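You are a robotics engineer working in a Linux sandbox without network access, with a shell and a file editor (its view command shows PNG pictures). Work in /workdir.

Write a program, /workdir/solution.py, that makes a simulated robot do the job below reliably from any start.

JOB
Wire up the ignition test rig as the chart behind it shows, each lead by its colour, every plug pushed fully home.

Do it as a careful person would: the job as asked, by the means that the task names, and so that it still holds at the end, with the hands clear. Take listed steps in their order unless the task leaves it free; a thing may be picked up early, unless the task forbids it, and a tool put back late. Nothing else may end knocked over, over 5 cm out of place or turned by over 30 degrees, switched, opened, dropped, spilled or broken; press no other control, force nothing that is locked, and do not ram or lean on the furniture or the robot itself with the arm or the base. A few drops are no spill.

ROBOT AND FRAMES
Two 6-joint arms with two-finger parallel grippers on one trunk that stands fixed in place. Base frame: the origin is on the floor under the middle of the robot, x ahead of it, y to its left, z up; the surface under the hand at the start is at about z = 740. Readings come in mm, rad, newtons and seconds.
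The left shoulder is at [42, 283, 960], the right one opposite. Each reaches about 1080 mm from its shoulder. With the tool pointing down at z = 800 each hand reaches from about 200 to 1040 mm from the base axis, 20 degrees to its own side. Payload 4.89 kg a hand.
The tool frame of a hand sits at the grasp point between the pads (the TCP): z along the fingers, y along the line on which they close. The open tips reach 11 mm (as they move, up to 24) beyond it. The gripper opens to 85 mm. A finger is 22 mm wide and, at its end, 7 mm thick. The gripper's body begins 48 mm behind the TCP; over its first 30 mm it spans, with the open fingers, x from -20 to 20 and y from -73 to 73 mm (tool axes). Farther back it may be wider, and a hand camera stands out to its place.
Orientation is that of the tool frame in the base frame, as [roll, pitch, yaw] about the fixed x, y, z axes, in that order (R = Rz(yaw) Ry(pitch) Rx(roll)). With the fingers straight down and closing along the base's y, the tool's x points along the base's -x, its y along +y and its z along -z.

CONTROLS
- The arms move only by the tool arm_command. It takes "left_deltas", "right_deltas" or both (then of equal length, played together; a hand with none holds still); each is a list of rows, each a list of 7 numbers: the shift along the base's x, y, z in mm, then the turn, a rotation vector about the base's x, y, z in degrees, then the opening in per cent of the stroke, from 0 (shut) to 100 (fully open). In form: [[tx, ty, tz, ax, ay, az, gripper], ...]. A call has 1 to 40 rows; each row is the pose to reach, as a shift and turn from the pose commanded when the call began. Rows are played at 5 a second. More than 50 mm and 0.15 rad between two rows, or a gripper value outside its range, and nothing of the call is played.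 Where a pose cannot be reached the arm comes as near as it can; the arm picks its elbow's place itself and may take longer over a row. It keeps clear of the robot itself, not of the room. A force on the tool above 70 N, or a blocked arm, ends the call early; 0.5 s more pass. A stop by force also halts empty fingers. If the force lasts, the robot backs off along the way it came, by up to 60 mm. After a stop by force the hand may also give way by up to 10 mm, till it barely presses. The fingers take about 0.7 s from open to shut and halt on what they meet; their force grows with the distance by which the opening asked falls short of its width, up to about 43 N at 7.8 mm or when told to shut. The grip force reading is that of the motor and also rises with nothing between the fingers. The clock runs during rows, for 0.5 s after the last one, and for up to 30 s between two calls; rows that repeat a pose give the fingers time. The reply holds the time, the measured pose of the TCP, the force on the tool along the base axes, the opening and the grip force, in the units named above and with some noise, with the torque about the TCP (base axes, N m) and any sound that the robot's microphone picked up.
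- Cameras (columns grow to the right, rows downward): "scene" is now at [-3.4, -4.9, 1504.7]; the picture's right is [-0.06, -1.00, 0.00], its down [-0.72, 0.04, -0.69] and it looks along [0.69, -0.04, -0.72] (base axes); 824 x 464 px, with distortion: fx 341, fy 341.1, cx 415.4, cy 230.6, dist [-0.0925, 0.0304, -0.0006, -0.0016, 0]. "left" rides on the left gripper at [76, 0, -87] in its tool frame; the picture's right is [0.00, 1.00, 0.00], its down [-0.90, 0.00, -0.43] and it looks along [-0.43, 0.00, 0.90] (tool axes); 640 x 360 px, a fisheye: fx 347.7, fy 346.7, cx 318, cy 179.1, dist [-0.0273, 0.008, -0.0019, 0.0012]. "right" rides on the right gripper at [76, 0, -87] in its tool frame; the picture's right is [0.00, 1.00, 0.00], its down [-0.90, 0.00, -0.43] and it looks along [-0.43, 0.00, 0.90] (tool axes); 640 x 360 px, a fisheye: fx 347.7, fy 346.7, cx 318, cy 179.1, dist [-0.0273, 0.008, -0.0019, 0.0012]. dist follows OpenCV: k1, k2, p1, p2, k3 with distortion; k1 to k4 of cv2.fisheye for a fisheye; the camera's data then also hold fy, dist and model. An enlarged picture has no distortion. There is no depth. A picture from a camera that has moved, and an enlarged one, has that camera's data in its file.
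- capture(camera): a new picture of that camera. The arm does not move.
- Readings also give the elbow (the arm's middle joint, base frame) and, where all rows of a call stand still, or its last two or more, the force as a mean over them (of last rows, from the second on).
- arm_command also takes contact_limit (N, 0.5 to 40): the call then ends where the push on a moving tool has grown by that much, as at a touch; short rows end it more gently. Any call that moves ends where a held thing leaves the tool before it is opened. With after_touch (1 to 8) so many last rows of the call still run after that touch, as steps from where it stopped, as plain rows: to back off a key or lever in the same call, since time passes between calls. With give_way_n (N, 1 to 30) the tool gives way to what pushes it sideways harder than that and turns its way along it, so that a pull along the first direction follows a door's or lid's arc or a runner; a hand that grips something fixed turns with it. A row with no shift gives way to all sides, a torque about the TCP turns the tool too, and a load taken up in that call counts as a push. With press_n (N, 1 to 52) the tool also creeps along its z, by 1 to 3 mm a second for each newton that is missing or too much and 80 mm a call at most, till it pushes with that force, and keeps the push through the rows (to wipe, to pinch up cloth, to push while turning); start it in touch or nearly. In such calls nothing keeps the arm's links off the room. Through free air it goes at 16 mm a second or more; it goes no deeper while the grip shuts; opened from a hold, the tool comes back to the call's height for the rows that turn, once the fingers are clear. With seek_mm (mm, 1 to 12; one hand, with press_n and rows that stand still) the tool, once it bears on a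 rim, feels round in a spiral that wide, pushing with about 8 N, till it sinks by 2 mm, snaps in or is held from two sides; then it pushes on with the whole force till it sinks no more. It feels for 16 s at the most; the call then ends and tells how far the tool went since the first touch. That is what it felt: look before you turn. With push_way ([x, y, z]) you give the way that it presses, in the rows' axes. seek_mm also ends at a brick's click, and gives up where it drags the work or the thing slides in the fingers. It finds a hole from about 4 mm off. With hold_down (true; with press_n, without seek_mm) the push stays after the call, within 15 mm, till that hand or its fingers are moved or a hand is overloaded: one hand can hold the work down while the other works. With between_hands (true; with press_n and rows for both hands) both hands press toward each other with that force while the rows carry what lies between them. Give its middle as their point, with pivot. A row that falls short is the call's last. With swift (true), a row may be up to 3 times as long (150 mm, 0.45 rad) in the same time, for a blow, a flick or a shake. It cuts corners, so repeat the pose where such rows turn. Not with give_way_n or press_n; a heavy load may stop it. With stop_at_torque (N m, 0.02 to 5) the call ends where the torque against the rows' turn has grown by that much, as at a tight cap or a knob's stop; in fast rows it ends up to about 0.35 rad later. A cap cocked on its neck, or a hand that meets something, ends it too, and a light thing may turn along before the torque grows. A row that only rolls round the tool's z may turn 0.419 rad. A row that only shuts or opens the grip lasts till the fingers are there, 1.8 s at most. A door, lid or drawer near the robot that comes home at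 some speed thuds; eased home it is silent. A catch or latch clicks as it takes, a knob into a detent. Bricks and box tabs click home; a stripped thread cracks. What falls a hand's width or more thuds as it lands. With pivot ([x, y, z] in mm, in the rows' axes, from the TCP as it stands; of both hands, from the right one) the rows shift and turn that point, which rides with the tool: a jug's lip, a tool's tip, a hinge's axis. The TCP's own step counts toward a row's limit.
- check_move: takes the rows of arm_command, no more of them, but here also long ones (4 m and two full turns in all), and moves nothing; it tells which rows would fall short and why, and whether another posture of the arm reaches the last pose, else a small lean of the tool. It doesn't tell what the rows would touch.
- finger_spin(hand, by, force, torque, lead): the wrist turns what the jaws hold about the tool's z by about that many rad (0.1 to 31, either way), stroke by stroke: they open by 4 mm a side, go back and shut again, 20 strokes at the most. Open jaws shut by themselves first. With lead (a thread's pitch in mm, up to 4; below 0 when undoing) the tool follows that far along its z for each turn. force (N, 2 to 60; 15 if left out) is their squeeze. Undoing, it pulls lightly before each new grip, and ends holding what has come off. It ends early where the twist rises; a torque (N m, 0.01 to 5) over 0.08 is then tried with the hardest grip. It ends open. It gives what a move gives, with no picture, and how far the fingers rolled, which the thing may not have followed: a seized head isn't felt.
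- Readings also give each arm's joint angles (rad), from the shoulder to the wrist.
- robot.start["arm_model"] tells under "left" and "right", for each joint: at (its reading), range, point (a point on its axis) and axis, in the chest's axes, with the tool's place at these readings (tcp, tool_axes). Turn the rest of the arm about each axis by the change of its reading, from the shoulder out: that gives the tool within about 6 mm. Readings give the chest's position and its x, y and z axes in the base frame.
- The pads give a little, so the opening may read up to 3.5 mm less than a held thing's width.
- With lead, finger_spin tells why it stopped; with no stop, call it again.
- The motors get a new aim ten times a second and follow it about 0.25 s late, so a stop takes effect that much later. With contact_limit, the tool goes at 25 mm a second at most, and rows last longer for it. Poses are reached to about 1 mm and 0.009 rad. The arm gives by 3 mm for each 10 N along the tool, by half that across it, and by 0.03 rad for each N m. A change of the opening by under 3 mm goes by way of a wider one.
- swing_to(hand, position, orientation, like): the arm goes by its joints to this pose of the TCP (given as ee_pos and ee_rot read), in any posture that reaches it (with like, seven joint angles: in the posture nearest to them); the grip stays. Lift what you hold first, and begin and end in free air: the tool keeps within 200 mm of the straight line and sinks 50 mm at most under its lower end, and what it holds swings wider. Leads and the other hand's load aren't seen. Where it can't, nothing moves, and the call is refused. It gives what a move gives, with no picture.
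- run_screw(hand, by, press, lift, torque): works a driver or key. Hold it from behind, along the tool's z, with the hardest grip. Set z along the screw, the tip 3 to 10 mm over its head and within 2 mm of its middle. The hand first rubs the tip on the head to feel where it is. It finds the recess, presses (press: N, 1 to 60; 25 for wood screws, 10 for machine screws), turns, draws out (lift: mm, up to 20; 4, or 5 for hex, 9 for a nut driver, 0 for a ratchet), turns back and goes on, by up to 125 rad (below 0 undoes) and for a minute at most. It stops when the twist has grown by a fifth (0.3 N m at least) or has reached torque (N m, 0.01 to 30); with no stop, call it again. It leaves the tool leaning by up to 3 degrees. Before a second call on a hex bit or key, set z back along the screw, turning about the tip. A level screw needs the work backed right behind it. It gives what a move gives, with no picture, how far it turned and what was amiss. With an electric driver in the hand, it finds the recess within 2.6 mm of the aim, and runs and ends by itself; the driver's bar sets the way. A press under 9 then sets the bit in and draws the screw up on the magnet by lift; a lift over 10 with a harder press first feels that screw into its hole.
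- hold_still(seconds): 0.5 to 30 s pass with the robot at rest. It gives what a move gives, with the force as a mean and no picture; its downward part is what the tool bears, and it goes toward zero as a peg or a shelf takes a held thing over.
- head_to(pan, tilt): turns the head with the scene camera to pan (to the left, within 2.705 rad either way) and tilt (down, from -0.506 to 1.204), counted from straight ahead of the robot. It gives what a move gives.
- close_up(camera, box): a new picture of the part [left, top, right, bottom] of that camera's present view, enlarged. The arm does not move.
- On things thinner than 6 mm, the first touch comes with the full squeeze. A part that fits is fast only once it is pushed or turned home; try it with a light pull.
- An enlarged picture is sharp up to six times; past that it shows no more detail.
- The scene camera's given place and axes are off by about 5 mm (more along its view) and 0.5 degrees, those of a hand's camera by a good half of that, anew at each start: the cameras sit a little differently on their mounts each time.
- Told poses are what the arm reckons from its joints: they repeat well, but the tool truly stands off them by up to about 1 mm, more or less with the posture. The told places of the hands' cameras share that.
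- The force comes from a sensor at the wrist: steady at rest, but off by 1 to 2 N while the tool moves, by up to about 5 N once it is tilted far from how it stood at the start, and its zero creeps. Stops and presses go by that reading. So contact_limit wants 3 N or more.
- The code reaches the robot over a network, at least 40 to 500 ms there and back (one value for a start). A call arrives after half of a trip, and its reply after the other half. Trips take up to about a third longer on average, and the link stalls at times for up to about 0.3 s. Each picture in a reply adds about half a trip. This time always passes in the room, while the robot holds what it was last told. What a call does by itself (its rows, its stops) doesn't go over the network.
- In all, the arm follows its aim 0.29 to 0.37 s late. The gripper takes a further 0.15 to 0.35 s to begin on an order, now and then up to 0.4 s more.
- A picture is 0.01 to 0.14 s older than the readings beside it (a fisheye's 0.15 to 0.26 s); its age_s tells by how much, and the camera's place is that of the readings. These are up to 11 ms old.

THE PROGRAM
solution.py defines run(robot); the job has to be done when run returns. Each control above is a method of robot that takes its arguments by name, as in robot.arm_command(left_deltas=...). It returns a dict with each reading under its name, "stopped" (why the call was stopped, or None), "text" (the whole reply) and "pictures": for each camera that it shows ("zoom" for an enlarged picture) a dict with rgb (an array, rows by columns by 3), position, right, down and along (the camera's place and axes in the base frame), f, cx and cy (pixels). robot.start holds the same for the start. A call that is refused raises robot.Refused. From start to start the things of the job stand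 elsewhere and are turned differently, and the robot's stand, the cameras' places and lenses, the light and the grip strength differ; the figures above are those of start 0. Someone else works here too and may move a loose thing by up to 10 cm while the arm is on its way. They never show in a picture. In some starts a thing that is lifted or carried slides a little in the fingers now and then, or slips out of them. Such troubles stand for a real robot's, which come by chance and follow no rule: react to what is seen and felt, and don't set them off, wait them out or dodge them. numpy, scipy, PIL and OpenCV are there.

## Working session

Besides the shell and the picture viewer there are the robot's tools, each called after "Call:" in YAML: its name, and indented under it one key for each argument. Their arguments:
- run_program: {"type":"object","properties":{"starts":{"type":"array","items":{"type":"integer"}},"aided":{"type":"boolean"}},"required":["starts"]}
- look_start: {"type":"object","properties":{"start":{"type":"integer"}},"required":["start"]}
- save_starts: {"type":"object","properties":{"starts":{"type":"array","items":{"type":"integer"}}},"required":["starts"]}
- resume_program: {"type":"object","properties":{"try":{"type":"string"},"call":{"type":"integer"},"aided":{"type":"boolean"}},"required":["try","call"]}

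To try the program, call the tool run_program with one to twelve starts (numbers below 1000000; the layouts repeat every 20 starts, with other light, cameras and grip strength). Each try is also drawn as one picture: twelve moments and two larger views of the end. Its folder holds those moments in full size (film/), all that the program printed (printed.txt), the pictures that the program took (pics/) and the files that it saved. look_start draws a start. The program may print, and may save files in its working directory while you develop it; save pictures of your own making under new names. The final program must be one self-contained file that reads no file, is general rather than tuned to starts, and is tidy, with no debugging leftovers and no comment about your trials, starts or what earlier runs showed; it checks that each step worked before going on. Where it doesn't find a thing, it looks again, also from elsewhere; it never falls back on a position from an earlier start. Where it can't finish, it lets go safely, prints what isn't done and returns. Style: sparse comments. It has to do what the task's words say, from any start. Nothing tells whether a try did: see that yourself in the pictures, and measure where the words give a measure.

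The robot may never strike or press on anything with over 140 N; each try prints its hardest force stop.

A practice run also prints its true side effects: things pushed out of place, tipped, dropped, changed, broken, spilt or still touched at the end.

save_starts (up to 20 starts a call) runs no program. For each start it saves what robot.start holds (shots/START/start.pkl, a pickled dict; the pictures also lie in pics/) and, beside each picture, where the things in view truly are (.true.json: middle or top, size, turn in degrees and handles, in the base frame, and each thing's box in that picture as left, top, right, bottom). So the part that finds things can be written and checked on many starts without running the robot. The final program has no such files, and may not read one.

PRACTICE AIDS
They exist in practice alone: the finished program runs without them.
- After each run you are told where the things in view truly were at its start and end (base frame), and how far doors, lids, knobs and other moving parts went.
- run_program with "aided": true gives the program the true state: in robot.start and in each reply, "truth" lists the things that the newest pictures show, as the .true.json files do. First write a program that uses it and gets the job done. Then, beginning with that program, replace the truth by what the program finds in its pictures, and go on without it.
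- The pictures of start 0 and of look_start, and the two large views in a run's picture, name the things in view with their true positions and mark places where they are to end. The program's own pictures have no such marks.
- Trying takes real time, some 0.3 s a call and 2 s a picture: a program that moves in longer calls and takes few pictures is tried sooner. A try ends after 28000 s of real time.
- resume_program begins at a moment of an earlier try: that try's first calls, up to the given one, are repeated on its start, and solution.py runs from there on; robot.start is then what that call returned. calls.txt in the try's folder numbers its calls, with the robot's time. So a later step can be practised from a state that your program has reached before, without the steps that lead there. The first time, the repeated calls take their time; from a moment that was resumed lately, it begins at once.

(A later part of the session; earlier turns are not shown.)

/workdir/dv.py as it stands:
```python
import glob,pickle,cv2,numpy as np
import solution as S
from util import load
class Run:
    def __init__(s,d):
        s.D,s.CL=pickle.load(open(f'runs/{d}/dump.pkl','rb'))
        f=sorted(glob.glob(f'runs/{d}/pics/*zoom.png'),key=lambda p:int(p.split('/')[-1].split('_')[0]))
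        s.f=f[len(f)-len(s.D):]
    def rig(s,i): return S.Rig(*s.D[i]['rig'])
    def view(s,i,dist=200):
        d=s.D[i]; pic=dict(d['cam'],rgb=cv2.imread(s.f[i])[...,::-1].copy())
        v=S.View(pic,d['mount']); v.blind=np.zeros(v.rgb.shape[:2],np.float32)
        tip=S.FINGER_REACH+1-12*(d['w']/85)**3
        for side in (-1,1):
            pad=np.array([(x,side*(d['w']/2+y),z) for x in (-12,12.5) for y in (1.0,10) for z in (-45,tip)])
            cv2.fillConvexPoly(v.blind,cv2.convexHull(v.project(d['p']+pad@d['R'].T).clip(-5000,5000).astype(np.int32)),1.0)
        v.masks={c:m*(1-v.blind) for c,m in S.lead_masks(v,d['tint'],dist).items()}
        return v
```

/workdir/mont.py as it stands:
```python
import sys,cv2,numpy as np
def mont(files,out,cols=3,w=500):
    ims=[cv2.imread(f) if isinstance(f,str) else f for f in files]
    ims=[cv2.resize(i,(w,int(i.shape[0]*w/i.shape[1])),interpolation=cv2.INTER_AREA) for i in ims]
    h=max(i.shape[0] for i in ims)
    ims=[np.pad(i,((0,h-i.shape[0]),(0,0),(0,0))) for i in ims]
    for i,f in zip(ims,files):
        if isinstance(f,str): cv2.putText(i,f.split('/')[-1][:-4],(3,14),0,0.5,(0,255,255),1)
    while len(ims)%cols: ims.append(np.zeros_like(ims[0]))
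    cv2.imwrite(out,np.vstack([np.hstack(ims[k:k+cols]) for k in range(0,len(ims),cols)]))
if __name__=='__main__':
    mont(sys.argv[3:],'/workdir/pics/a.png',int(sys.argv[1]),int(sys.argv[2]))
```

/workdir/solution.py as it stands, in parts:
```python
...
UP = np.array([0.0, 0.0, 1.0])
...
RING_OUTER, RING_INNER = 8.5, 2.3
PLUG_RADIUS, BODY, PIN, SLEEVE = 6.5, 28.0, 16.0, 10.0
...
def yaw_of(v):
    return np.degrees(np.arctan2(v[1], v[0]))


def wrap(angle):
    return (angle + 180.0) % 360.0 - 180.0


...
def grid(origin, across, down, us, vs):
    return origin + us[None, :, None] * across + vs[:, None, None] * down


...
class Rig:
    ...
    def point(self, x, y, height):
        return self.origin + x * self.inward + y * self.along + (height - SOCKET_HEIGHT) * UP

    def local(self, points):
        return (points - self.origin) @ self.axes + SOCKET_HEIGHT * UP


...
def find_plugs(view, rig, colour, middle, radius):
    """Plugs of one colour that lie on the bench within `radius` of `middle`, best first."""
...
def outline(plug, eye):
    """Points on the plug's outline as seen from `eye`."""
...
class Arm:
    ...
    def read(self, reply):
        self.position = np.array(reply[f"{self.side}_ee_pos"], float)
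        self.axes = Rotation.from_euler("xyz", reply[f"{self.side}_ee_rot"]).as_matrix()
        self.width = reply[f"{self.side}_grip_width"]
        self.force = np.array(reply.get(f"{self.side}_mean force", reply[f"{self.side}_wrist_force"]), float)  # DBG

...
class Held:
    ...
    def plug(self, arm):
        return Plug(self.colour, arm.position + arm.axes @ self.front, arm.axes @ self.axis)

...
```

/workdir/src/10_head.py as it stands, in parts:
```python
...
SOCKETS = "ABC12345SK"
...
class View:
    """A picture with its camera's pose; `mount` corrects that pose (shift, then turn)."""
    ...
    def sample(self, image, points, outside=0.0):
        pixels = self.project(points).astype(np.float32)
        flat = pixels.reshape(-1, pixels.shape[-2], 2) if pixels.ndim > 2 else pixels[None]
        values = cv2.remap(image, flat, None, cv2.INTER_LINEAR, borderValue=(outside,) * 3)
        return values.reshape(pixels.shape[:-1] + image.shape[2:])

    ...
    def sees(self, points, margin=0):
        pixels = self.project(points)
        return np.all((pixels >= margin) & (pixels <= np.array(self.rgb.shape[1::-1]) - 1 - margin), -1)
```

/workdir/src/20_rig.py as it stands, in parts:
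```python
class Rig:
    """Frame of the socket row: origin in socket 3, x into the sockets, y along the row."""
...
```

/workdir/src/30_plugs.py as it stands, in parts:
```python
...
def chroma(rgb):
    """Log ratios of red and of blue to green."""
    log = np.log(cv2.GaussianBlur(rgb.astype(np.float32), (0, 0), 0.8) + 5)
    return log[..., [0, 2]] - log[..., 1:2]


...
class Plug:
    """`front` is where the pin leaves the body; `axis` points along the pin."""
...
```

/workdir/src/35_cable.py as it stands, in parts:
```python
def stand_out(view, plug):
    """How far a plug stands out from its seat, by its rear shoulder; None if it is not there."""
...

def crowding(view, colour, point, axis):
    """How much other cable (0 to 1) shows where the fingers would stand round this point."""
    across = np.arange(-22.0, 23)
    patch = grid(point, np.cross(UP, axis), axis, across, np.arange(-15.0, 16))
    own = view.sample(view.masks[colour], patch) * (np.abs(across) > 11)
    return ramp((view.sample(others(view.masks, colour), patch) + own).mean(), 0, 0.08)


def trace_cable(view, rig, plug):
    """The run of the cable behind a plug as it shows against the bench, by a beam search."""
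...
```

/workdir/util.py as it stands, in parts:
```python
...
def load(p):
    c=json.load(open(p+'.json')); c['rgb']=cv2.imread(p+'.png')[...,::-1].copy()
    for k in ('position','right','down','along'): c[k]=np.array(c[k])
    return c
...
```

View /workdir/pics/a.png

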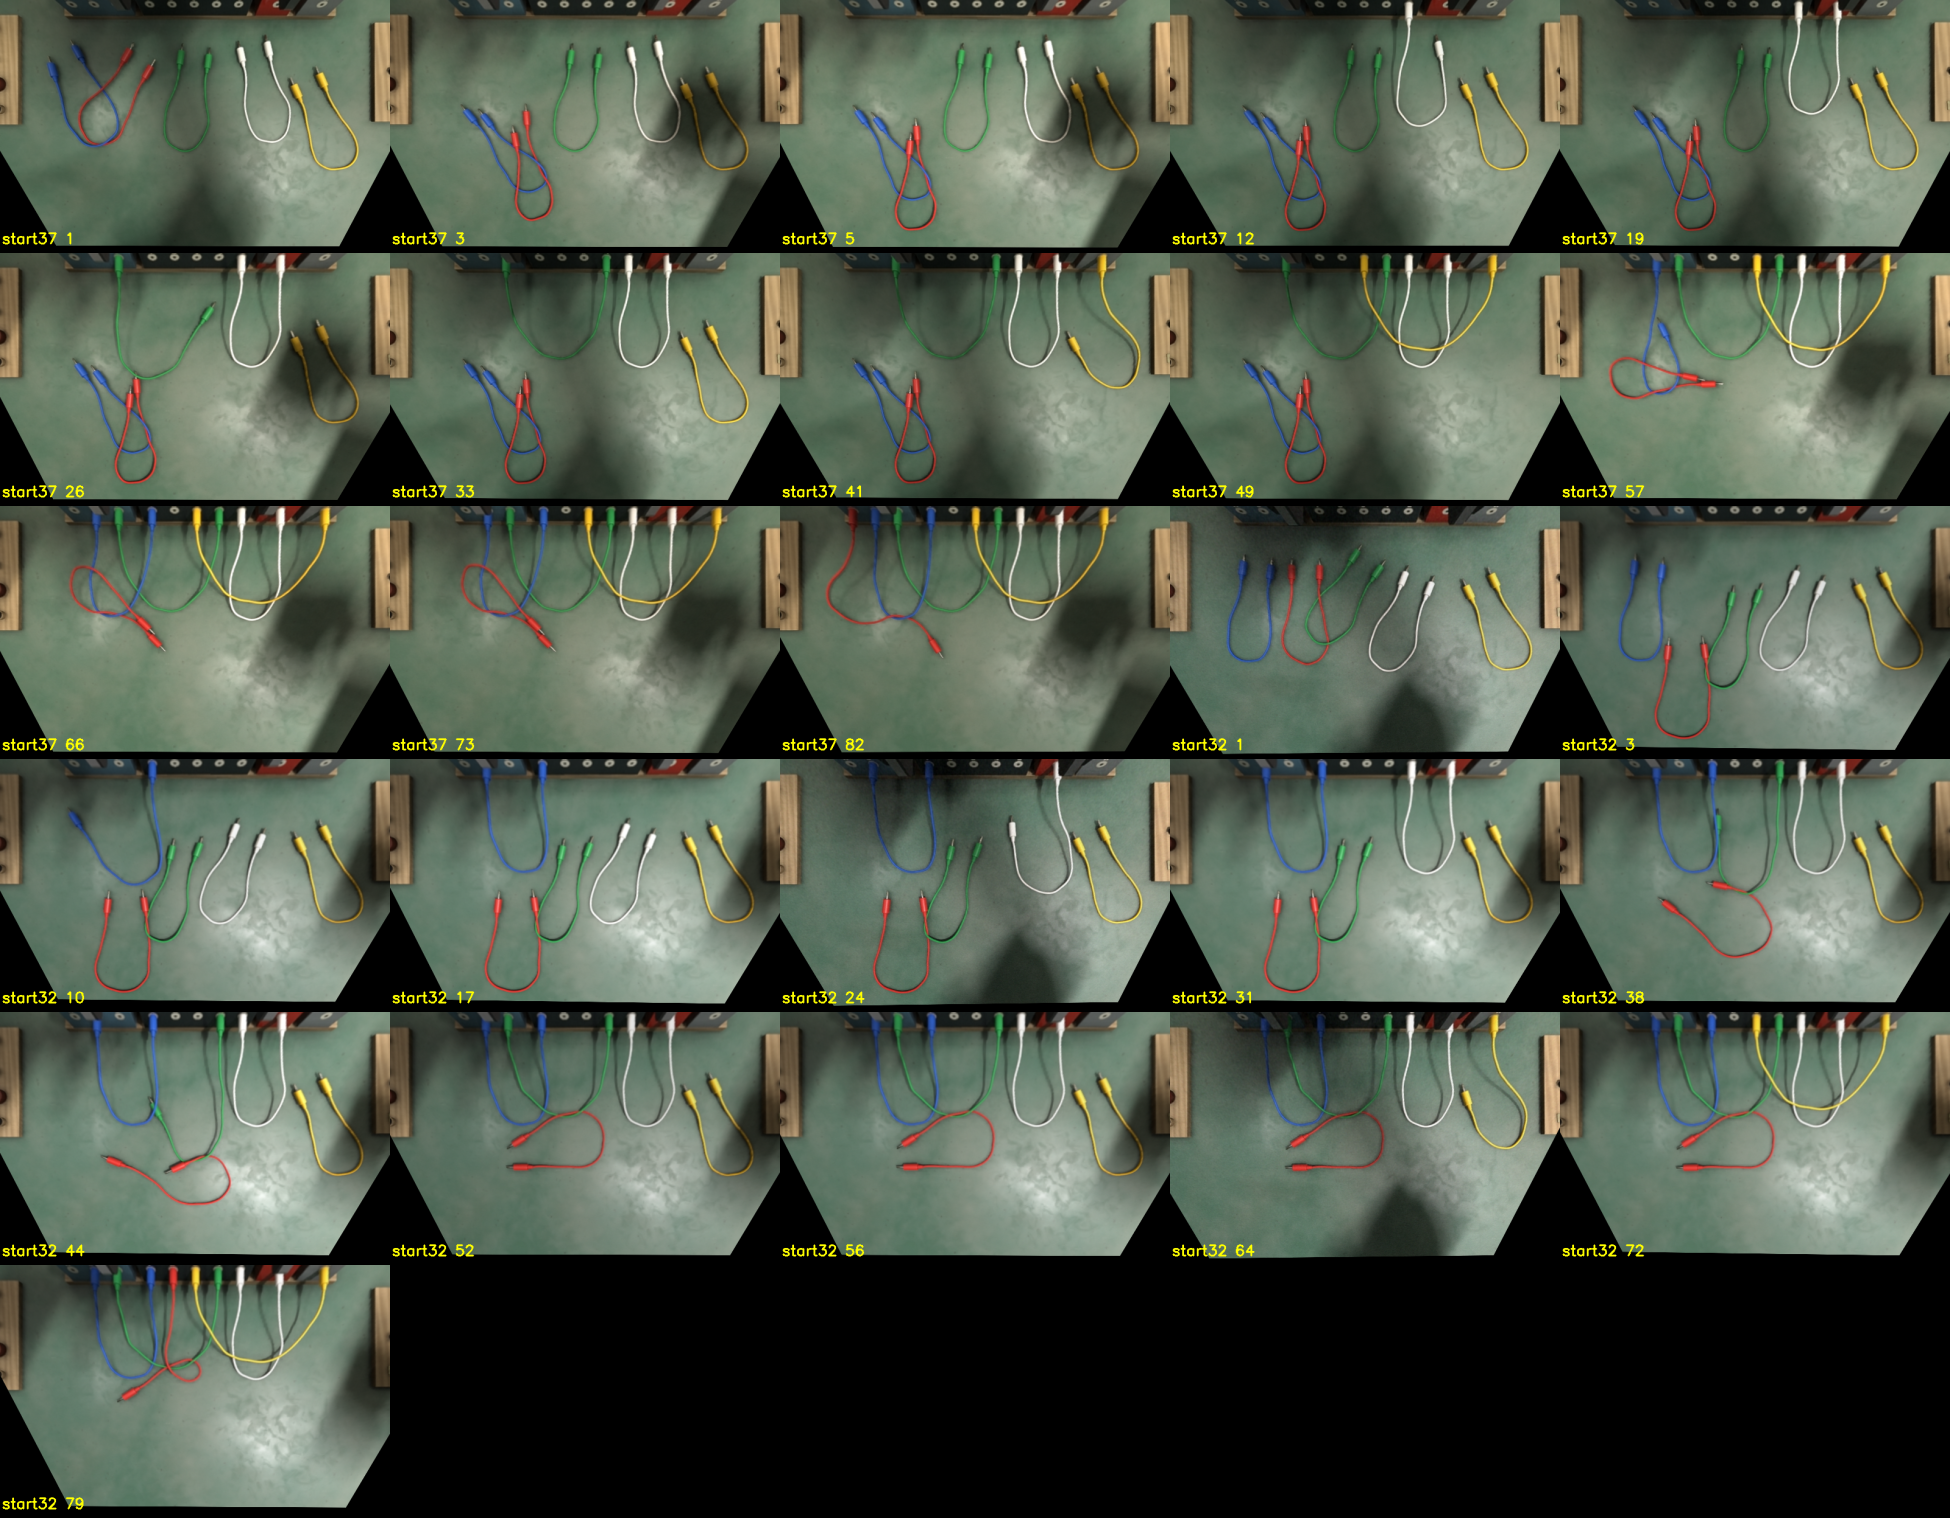

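```bash
cd /workdir; cat > t7.py <<'E'
from dv import *
W=['red','blue','green','blue','red','yellow','green','white','white','yellow']
def edge_shift(view,image,points,way,shifts,half):
    before, after = (view.sample(image, points + (shifts[:, None, None] + s) * way).mean(1) for s in (-half, half))
    step=before-after
    return np.average(shifts, weights=np.maximum(step - 0.7 * step.max(), 1e-9)), step.max()
A=[]
for d in ['006_start0','006_start2','006_start13','006_start18']+['007_start%d'%s for s in (20,33,38,26,37,32)]:
    r=Run(d); o=[]
    for k,y in enumerate((180,40,-60,-190)):
        i=len(r.D)-4+k; v=r.view(i); rig=r.rig(i)
        for j in np.flatnonzero(np.abs(S.SOCKET_Y-y)<=40):
            p=S.Plug(W[j],rig.sockets[j],rig.inward)
            g=S.stand_out(v,p)
            if g is None: continue
            t=np.linspace(-1.0,1.0,11)[:,None]
            rim=p.front+S.RING_OUTER*(np.cos(t)*S.UP+np.sin(t)*rig.along)
            img=np.log(cv2.GaussianBlur(v.rgb.min(2).astype(np.float32),(0,0),0.8)+10)
            e,c=edge_shift(v,img,rim,rig.inward,np.arange(-2,2.01,0.1),0.5)
            o.append('%s %.1f %.1f %.1f'%(S.SOCKETS[j],g,e,g+e)); A.append((j,g,e,c))
    print(*o,sep='|')
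A=np.array(A);A=A[A[:,1]<2]
print(A[:,1].mean(),A[:,1].std(),(A[:,1]+A[:,2]).mean(),(A[:,1]+A[:,2]).std(),A[:,3].min())
for j in range(10): b=A[A[:,0]==j]; print(j,(b[:,1]+b[:,2]).mean().round(2),(b[:,1]+b[:,2]).std().round(2),b[:,3].min().round(2))
E
python3 t7.py
```

```text
A -0.4 0.0 -0.3|B 2.9 0.0 2.9|1 -0.2 0.3 0.0|2 -0.1 0.2 0.1|3 -0.1 0.2 0.1|4 -1.0 1.0 -0.0|5 -1.6 0.8 -0.8|S 0.1 -0.2 -0.2|K -0.5 -0.1 -0.6
A -0.8 0.3 -0.4|B -0.8 0.3 -0.5|C -0.7 0.3 -0.4|1 -0.5 0.2 -0.4|2 -0.5 0.1 -0.4|3 -0.1 0.1 -0.0|4 -0.2 0.0 -0.2|5 -1.3 -0.4 -1.8|S -0.4 -0.0 -0.5|K -0.6 0.1 -0.5
B -0.1 -0.1 -0.3|C -0.2 -0.1 -0.3|1 0.1 -0.1 -0.0|2 -0.1 -0.2 -0.3|3 0.2 -0.1 0.0|4 -0.7 0.7 -0.1|5 -1.0 0.5 -0.5|S 0.1 -0.5 -0.4|K -0.2 -0.4 -0.6
A 0.0 0.2 0.3|B -0.6 0.2 -0.3|C -0.5 0.3 -0.2|1 -0.7 0.4 -0.3|3 -0.5 0.4 -0.1|4 -0.4 0.4 0.1|5 -0.3 0.3 0.0|S 0.1 -0.0 0.1|K -0.4 0.0 -0.4
A -0.4 -0.1 -0.4|B -0.4 -0.1 -0.5|C -0.4 -0.0 -0.4|1 -0.4 -0.1 -0.5|2 -0.2 -0.1 -0.2|3 -0.2 -0.0 -0.3|4 -0.7 0.5 -0.2|5 -1.2 -0.1 -1.3|S -0.7 0.4 -0.3|K -0.9 0.4 -0.6
A -0.6 0.3 -0.2|B -0.9 0.4 -0.5|C -0.8 0.4 -0.4|1 -0.4 0.0 -0.4|2 -0.5 0.0 -0.4|3 -0.3 0.0 -0.2|4 -0.1 -0.1 -0.2|5 -0.7 -0.7 -1.3|S -0.0 -0.4 -0.4|K -0.4 -0.3 -0.7
A -0.4 0.0 -0.3|B -0.4 -0.0 -0.5|C -0.3 -0.0 -0.3|1 -0.2 -0.0 -0.3|2 -0.3 -0.1 -0.4|3 -0.0 -0.1 -0.1|4 0.1 -0.3 -0.2|5 0.0 -0.4 -0.4|S -0.9 0.8 -0.1|K -1.2 0.9 -0.4
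A -0.5 0.6 0.1|B -0.8 0.6 -0.3|C -0.9 0.6 -0.3|1 -0.4 0.0 -0.4|2 -0.5 0.0 -0.4|3 -0.2 0.1 -0.2|4 -0.3 0.0 -0.2|5 -1.0 -0.1 -1.1|S -0.8 -0.2 -1.0|K -0.8 0.2 -0.6
A -0.2 -0.3 -0.5|B -0.3 -0.3 -0.6|C -0.2 -0.3 -0.5|1 -0.6 0.2 -0.4|2 -0.6 0.1 -0.5|3 -0.3 0.0 -0.3|4 -0.7 0.6 -0.1|5 -1.3 0.4 -0.8|S -0.4 0.2 -0.2|K -1.0 0.4 -0.6
A 0.8 -1.3 -0.5|B 0.7 -1.2 -0.5|C 0.6 -1.1 -0.5|1 -0.0 -0.4 -0.4|2 -0.2 -0.3 -0.4|3 0.0 -0.2 -0.2|4 -0.5 0.3 -0.2|5 -0.8 0.3 -0.5|S 0.2 -0.4 -0.2|K -0.0 -0.4 -0.4
-0.41543591709403244 0.41618112713404 -0.36554835969144445 0.3034663552970053 0.18485498428344727
0 -0.28 0.25 0.29
1 -0.43 0.1 0.61
2 -0.36 0.07 0.52
3 -0.3 0.16 0.95
4 -0.33 0.17 0.87
5 -0.11 0.12 0.86
6 -0.13 0.09 0.89
7 -0.84 0.52 0.45
8 -0.32 0.27 0.41
9 -0.54 0.1 0.18
```

```bash
cd /workdir; python3 - <<'E'
p='src/35_cable.py'; s=open(p).read()
b=s.index("def crowding")
s='''def body_share(view, image, plug):
    return view.sample(image, grid(plug.front, np.cross(UP, plug.axis), plug.axis,
                                   np.arange(-4.0, 5), np.arange(-BODY, -PIN - 1))).mean()


def stand_out(view, plug):
    """How far a plug stands out of its socket, from its rear shoulder to the socket's ring."""
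    log = np.log(cv2.GaussianBlur(view.rgb.astype(np.float32), (0, 0), 0.8) + 10)

    def fall(image, points, shifts, reach):
        before, after = (view.sample(image, points + (shifts[:, None, None] + s) * plug.axis) for s in (-reach, reach))
        return (before - after).mean(1)

    def peak(shifts, strength):
        return np.average(shifts, weights=np.maximum(strength - 0.7 * strength.max(), 1e-9))

    shifts, shoulder = np.arange(-PIN, 2.5, 0.1), outline(plug, view.position)[-4:]
    own = -fall(view.masks[plug.colour], shoulder, shifts, 2.0)
    rear = peak(shifts, np.maximum(own, 0) * np.linalg.norm(fall(log, shoulder, shifts, 0.5), axis=1))
    shifts, turns = np.arange(-2.0, 2.1, 0.1), np.linspace(-1, 1, 11)[:, None]
    rim = plug.front + RING_OUTER * (np.cos(turns) * UP + np.sin(turns) * np.cross(UP, plug.axis))
    return peak(shifts, fall(log.min(2), rim, shifts, 0.5)) - rear


'''+s[b:]
s+='''def bend_of(path):
    """The cable's whole turn, above 0 to the left."""
    steps = np.diff(path[:-2], axis=0)
    return wrap(np.diff(yaw_of(steps.T))).sum()


def leads_over(view, colour, path):
    """The colours of the leads that cross this cable on top."""
    points = np.linspace(path[:-1], path[1:], 8, endpoint=False)
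    hidden = view.sample(view.masks[colour], points) < 0.3
    return {name for name, mask in view.masks.items() if np.sum(hidden & (view.sample(mask, points) > 0.6)) >= 2}


'''
open(p,'w').write(s)
E
cat src/*.py > solution.py
cat > t7.py <<'E'
from dv import *
W=['red','blue','green','blue','red','yellow','green','white','white','yellow']
A=[]
for d in ['006_start0','006_start2','006_start13','006_start18']+['007_start%d'%s for s in (20,33,38,26,37,32)]:
    r=Run(d); o=[]
    for k,y in enumerate((180,40,-60,-190)):
        i=len(r.D)-4+k; v=r.view(i); rig=r.rig(i)
        for j in np.flatnonzero(np.abs(S.SOCKET_Y-y)<=40):
            p=S.Plug(W[j],rig.sockets[j],rig.inward)
            sh=S.body_share(v,v.masks[W[j]],p)
            if sh<0.3: o.append('%s none'%S.SOCKETS[j]); continue
            g=S.stand_out(v,p)
            o.append('%s %.1f'%(S.SOCKETS[j],g)); A.append((j,g,sh))
    v=r.view(0,360); rig=r.rig(0); q=[]
    for c in S.INK_CHROMA:
        for p in S.find_plugs(v,rig,c,rig.point(-150,0,0),460)[:2]:
            path=S.trace_cable(v,rig,p); q.append('%s%d:%d%s'%(c[0],rig.local(p.middle)[1],S.bend_of(path),''.join(x[0].upper() for x in S.leads_over(v,c,path))))
    print(d,*o,sep='|'); print('    ',*q)
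A=np.array(A);A=A[A[:,1]<2]
print(A[:,1].mean(),A[:,1].std(),A[:,2].min())
E
python3 t7.py
```

```text
006_start0|A -0.3|B 3.0|C none|1 0.2|2 0.4|3 -0.1|4 -0.2|5 -0.2|S -0.2|K -0.7
     r147:187 r96:-192 g-27:-184R g23:181R b226:-175 b271:189 y-225:186 y-278:-191 w-151:-182 w-95:180
006_start2|A -0.4|B -0.4|C -0.3|1 -0.2|2 -0.3|3 -0.1|4 -0.5|5 -0.7|S -0.3|K -0.6
     r67:-176 r122:179 g-59:-185 g-4:182 b232:192 b176:-179 y-228:180 y-282:-189 w-77:185 w-132:-185
006_start13|A none|B -0.3|C -0.3|1 -0.0|2 -0.3|3 -0.1|4 -0.2|5 -0.3|S -0.4|K -0.6
     r150:192 r104:-184 g40:183 g-14:-181 b176:-182R b231:189R y-209:182 y-254:-184 w-53:182 w-108:-190
006_start18|A 0.3|B -0.2|C -0.1|1 -0.2|2 none|3 -0.2|4 -0.2|5 0.0|S 0.0|K -0.5
     r135:188 r82:-187 g-18:-182 g26:180 b198:175 b143:-187 y-229:174W y-283:-192W w-139:-184Y w-88:181Y
007_start20|A -0.4|B -0.3|C -0.4|1 -0.4|2 -0.2|3 -0.4|4 -0.3|5 -0.7|S -0.2|K -0.6
     r146:186 r96:-188 g-27:-184R g23:182R b224:-174 b270:188 y-226:187 y-277:-177
007_start33|A -0.2|B -0.3|C -0.3|1 -0.3|2 -0.4|3 -0.4|4 -0.5|5 -0.8|S -0.4|K -0.7
     r150:189 r103:-175 g40:191 g-14:-182 b231:185R b176:-180R y-210:189 y-254:-181 w-109:-189 w-53:180
007_start38|A -0.3|B -0.4|C -0.3|1 -0.2|2 -0.3|3 -0.2|4 -0.2|5 -0.3|S -0.1|K -0.4
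     r134:186 r81:-187 g-19:-185 g25:181 b141:-183 b197:175R y-230:178W y-284:-192W w-139:-184Y w-88:184Y
007_start26|A 0.1|B -0.2|C -0.3|1 -0.3|2 -0.4|3 -0.4|4 -0.3|5 -0.4|S -0.7|K -0.5
     r149:193 r94:-182 g-8:181 g-63:-182 b220:-181 b274:189 y-276:-193W y-223:183W w-172:-188 w-125:182
007_start37|A -0.4|B -0.4|C -0.3|1 -0.3|2 -0.4|3 -0.5|4 -0.3|5 -0.4|S -0.3|K -0.6
     r138:181B r95:-188B g29:189 g-25:-179 b286:196R b236:-188R y-203:185 y-254:-173 w-93:185 w-147:-176
007_start32|A -0.4|B -0.3|C -0.3|1 -0.3|2 -0.4|3 -0.3|4 -0.1|5 -0.4|S -0.1|K -0.4
     r147:187 r91:-177 g-24:-187R g21:191R b245:191 b190:-179 y-208:180 y-258:-184 w-130:-188 w-78:182
-0.3145646285378803 0.19506264757074673 0.9933190941810608
```

```bash
cd /workdir; head -12 runs/007_start20/printed.txt | cut -c1-200; cat > t8.py <<'E'
from dv import *
from mont import mont
ims=[]
for d,x,y in (('007_start20',-150,-120),('007_start38',-170,80),('007_start32',-170,80),('007_start37',-170,170)):
    r=Run(d); v=r.view(0,360); rig=r.rig(0)
    P=S.grid(rig.point(x,y,0),-rig.along,-rig.inward,np.arange(-120,120,.5),np.arange(-120,120,.5))
    ims.append(v.sample(v.rgb,P)[...,::-1].copy())
    col=dict(red=(0,0,255),blue=(255,80,0),green=(0,255,0),yellow=(0,255,255),white=(255,255,255))
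    ims.append(np.clip(sum(v.sample(m,P)[...,None]*np.array(col[c]) for c,m in v.masks.items()),0,255).astype(np.uint8))
    print(r.D[0]['tint'])
mont(ims,'pics/a.png',4,480)
E
python3 t8.py
```

```text
chart 0.67 0.72 ['red', 'blue', 'green', 'blue', 'red', 'yellow', 'green', 'white', 'white', 'yellow']
calib 6 40 [0.41, 0.18, 1.16, 0.21, -0.17, -0.36, 809.9, 5.36, 783.71, 0.09, -0.13] 0.18
calib 6 37 [-0.7, 0.11, 6.87, -0.06, -0.12, 0.16, 809.71, 6.2, 785.52, 0.02, 0.06] 0.21
survey 2 [('r', -56, 95, 24), ('r', -82, 146, 24), ('g', -120, -27, -24), ('g', -98, 22, -24), ('b', -99, 224, -36), ('b', -66, 269, -36), ('y', -82, -226, 24), ('y', -61, -277, 24), ('w', -61, -151, 
pull red
   stop: stopped in row 11 (left   the force on the tool changed by as much as  [-233.3   39.7   24.2] [-0.1 -0.3  1.2]
   cable 3 192.0 [-233.3   39.7   25. ] -74 3.3 [-0.03 -0.23  0.17]
   drawn to [-429.7  155.1   26.2] -27 3.3
survey 4 [('r', -253, 161, -12), ('r', -254, 94, 0), ('g', -141, -18, -24), ('g', -164, 39, -12), ('b', -67, 270, -36), ('b', -99, 225, -36), ('y', -82, -227, 24), ('y', -61, -277, 24), ('w', -62, -15
job white S right 0.0 pic 4
   fit white [ -62.2 -150.1    6.5] -4.3 0.3 0.94
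   push [ 0.7 -0.1  0.2] [-2.4 -0.3 -0.6] True 12.9
[-0.04659331 -0.15462291]
[-0.08045734 -0.13591994]
[-0.13112752 -0.11941914]
[-0.12573487 -0.17649312]
```

View /workdir/pics/a.png

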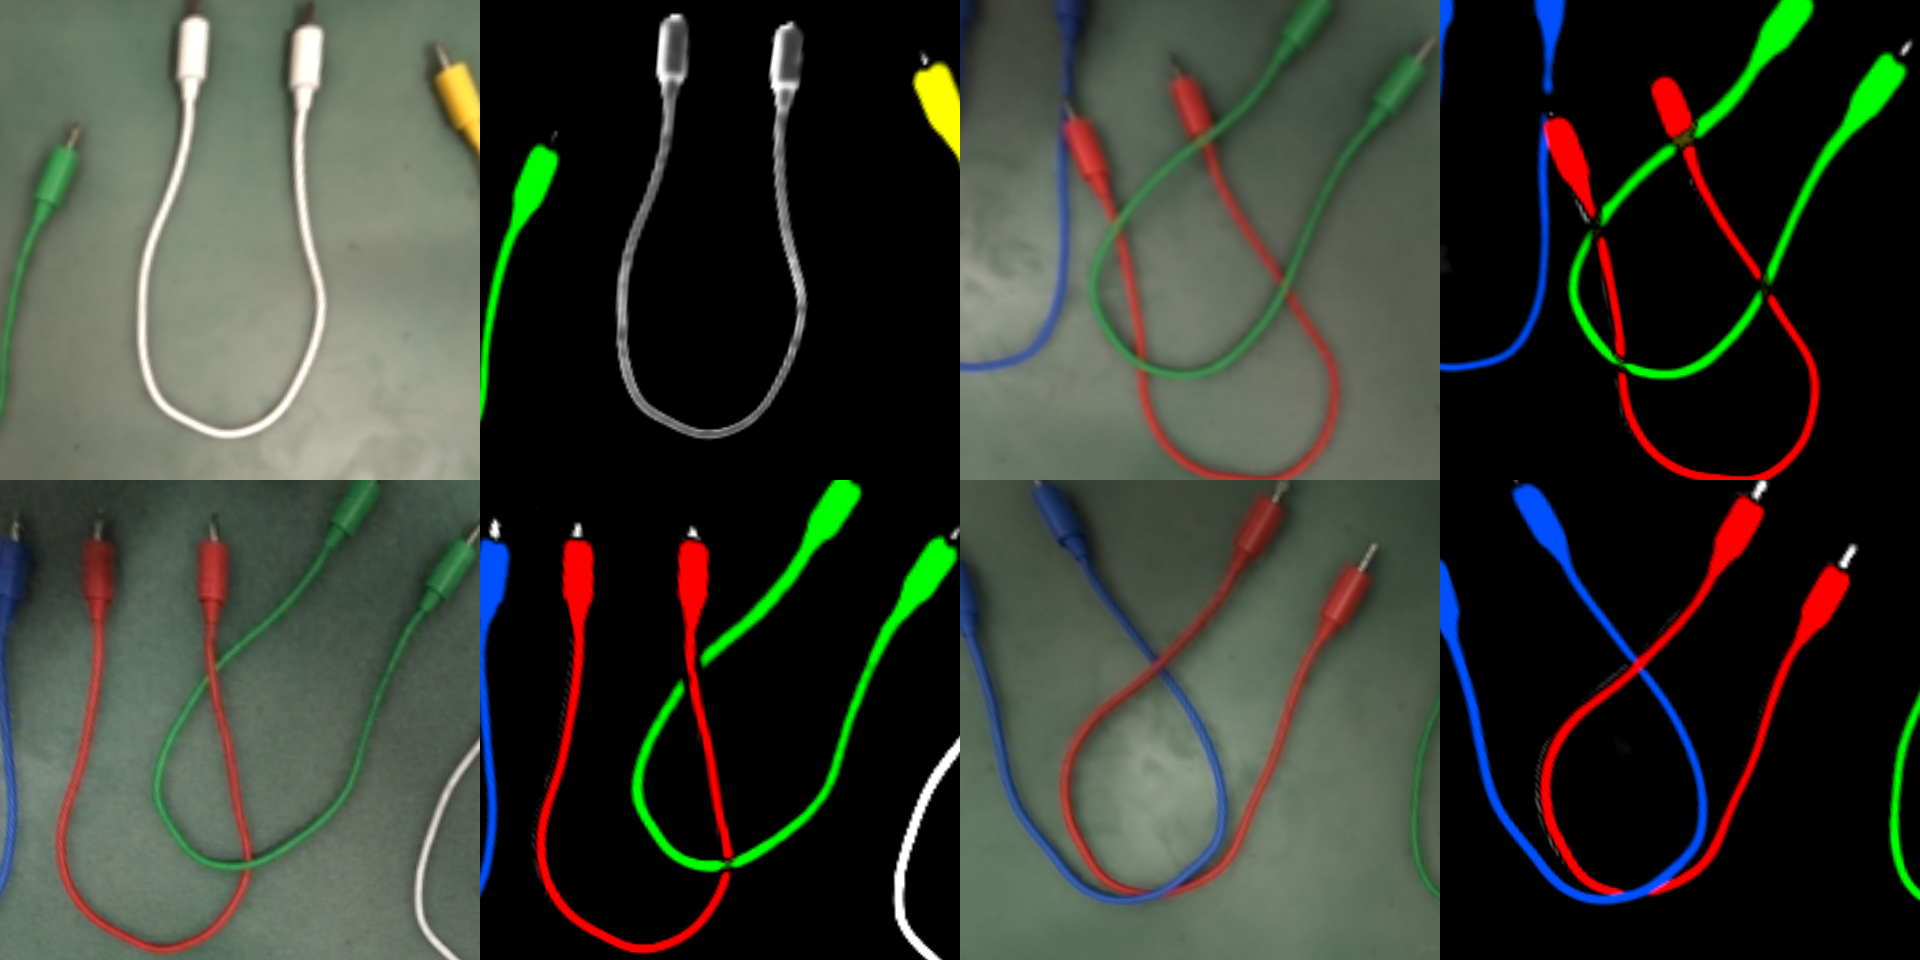

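```bash
cd /workdir; cat > t8.py <<'E'
from dv import *
for d in ['006_start0','006_start2','006_start13','006_start18']+['007_start%d'%s for s in (20,33,38,26,37,32)]:
    r=Run(d)
    for side in ('left','right'):
        idx=[i for i,e in enumerate(r.D) if e['side']==side]
        i=idx[0]; v=r.view(i,360); rig=r.rig(i)
        pts=S.grid(rig.point(0,0,0),rig.along,rig.inward,np.arange(-300,300,5.0),np.arange(-350,-60,5.0))
        ch=v.sample(S.chroma(v.rgb),pts)[v.sees(pts)]
        ov=[j for j in idx if r.D[j]['p'][2]>980]
        s=''
        if ov:
            v=r.view(ov[-1],360); pts=S.grid(rig.point(0,0,0),rig.along,rig.inward,np.arange(-200,-30,1.0),np.arange(-250,-40,1.0))
            im=v.sample(v.rgb.astype(np.float32),pts); c=v.sample(S.chroma(v.rgb),pts); m=im.min(2)>np.percentile(im.min(2),98.5)
            s='white %s'%np.median(c[m],0).round(2)
        print(d,side,'h',int(r.D[i]['p'][2]-740),len(ch),np.percentile(ch[:,0],[5,15,50]).round(2),np.percentile(ch[:,1],[15,50]).round(2),s)
E
python3 t8.py
```

```text
006_start0 left h 100 472 [-0.5  -0.15 -0.11] [-0.11 -0.09] white [ 0.02 -0.04]
006_start0 right h 270 6960 [-0.28 -0.24 -0.16] [-0.12 -0.1 ] white [-0.03 -0.02]
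006_start2 left h 101 641 [-0.21 -0.19 -0.15] [-0.13 -0.12] white [-0.02 -0.02]
006_start2 right h 269 6960 [-0.26 -0.2  -0.14] [-0.12 -0.1 ] white [-0.02 -0.01]
006_start13 left h 99 1176 [-0.29 -0.2  -0.16] [-0.17 -0.15] white [-0.03 -0.03]
006_start13 right h 271 6960 [-0.22 -0.16 -0.08] [-0.19 -0.16] white [ 0.   -0.04]
006_start18 left h 101 1174 [-0.26 -0.23 -0.14] [-0.15 -0.12] white [-0.01 -0.05]
006_start18 right h 270 6960 [-0.32 -0.29 -0.21] [-0.12 -0.09] white [-0.06 -0.01]
007_start20 left h 218 6636 [-0.24 -0.19 -0.14] [-0.17 -0.14] white [-0.01 -0.04]
007_start20 right h 270 6960 [-0.16 -0.1  -0.05] [-0.18 -0.15] white [ 0.03 -0.06]
007_start33 left h 189 3763 [-0.39 -0.2  -0.15] [-0.18 -0.15] white [-0.   -0.05]
007_start33 right h 269 6960 [-0.27 -0.2  -0.12] [-0.16 -0.13] white [-0.01 -0.02]
007_start38 left h 190 5465 [-0.23 -0.17 -0.1 ] [-0.13 -0.11] white [ 0.01 -0.02]
007_start38 right h 268 6960 [-0.19 -0.15 -0.08] [-0.16 -0.14] white [ 0.03 -0.05]
007_start26 left h 100 792 [-0.93 -0.23 -0.17] [-0.19 -0.16] white [-0.02 -0.05]
007_start26 right h 271 6960 [-0.3  -0.23 -0.15] [-0.17 -0.14] white [-0.02 -0.02]
007_start37 left h 191 2873 [-0.4  -0.2  -0.15] [-0.2  -0.18] white [-0.   -0.06]
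007_start37 right h 269 6960 [-0.25 -0.2  -0.13] [-0.2  -0.18] white [-0.02 -0.06]
007_start32 left h 188 4952 [-0.27 -0.22 -0.16] [-0.15 -0.12] white [-0.02 -0.03]
007_start32 right h 268 6960 [-0.26 -0.21 -0.13] [-0.15 -0.12] white [-0.02 -0.03]
```

```bash
cd /workdir; cat > t8.py <<'E'
from dv import *
from mont import mont
ims=[]
for d in ['006_start0','006_start2','006_start13','006_start18']+['007_start%d'%s for s in (20,33,38,26,37,32)]:
    r=Run(d); f=sorted(glob.glob(f'runs/{d}/pics/*zoom.png'))
    T={}
    for side,k in (('left',2),('right',8)):
        e=[e for e in r.D if e['side']==side][0]; rig=S.Rig(*e['rig'])
        v=S.View(load(f[k][:-4]),e['mount'])
        pts=S.grid(rig.point(0,0,0),rig.along,rig.inward,np.arange(-300,300,5.0),np.arange(-350,-60,5.0))
        ch=v.sample(S.chroma(v.rgb),pts)[v.sees(pts)]
        T[side]=np.array([np.percentile(ch[:,0],25),np.median(ch[:,1])])
        print(d,side,len(ch),np.percentile(ch[:,0],[15,25,50]).round(2),e['tint'].round(2),T[side].round(2),end=' | ')
    for e in r.D: e['tint']=T[e['side']]
    v=r.view(0,360); rig=r.rig(0)
    print([[round(float(p.score),2) for p in S.find_plugs(v,rig,c,rig.point(-150,0,0),460)] for c in ('white','green')])
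    P=S.grid(rig.point(0,0,0),-rig.along,-rig.inward,np.arange(-400,400,1.25),np.arange(-40,480,1.25))
    col=dict(red=(0,0,255),blue=(255,80,0),green=(0,255,0),yellow=(0,255,255),white=(255,255,255))
    ims.append(np.clip(sum(v.sample(m,P)[...,None]*np.array(col[c]) for c,m in v.masks.items()),0,255).astype(np.uint8))
mont(ims,'pics/a.png',4,480)
E
python3 t8.py
```

```text
006_start0 left 2786 [-0.21 -0.18 -0.14] [-0.11 -0.09] [-0.18 -0.13] | 006_start0 right 2637 [-0.25 -0.22 -0.18] [-0.16 -0.1 ] [-0.22 -0.11] | [[1.0, 1.0], [0.97, 0.95]]
006_start2 left 2924 [-0.23 -0.2  -0.16] [-0.15 -0.12] [-0.2  -0.14] | 006_start2 right 3183 [-0.23 -0.2  -0.16] [-0.14 -0.1 ] [-0.2  -0.12] | [[1.0, 0.99], [1.0, 0.98]]
006_start13 left 2746 [-0.22 -0.19 -0.15] [-0.16 -0.15] [-0.19 -0.16] | 006_start13 right 2570 [-0.16 -0.13 -0.09] [-0.08 -0.16] [-0.13 -0.17] | [[1.0, 1.0], [0.98, 0.96]]
006_start18 left 2744 [-0.25 -0.23 -0.18] [-0.14 -0.12] [-0.23 -0.14] | 006_start18 right 2628 [-0.3  -0.27 -0.22] [-0.21 -0.09] [-0.27 -0.09] | [[0.98, 0.98], [0.99, 0.97]]
007_start20 left 2484 [-0.23 -0.2  -0.16] [-0.14 -0.14] [-0.2  -0.15] | 007_start20 right 2328 [-0.13 -0.11 -0.07] [-0.05 -0.15] [-0.11 -0.17] | [[1.0, 1.0], [0.96, 0.95]]
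007_start33 left 2943 [-0.21 -0.18 -0.13] [-0.15 -0.15] [-0.18 -0.16] | 007_start33 right 2855 [-0.22 -0.19 -0.14] [-0.12 -0.13] [-0.19 -0.15] | [[1.0, 1.0], [0.96, 0.95]]
007_start38 left 2664 [-0.2  -0.17 -0.13] [-0.1  -0.11] [-0.17 -0.12] | 007_start38 right 2703 [-0.17 -0.14 -0.09] [-0.08 -0.14] [-0.14 -0.15] | [[0.98, 0.97], [0.99, 0.97]]
007_start26 left 2837 [-0.24 -0.21 -0.17] [-0.17 -0.16] [-0.21 -0.18] | 007_start26 right 2654 [-0.24 -0.21 -0.17] [-0.15 -0.14] [-0.21 -0.15] | [[0.99, 0.99], [0.99, 0.99]]
007_start37 left 2674 [-0.21 -0.18 -0.14] [-0.15 -0.18] [-0.18 -0.19] | 007_start37 right 2667 [-0.21 -0.19 -0.14] [-0.13 -0.18] [-0.19 -0.19] | [[1.0, 0.99], [0.97, 0.96]]
007_start32 left 2626 [-0.24 -0.21 -0.17] [-0.16 -0.12] [-0.21 -0.13] | 007_start32 right 2712 [-0.22 -0.18 -0.14] [-0.13 -0.12] [-0.18 -0.13] | [[0.98, 0.97], [0.99, 0.97]]
```

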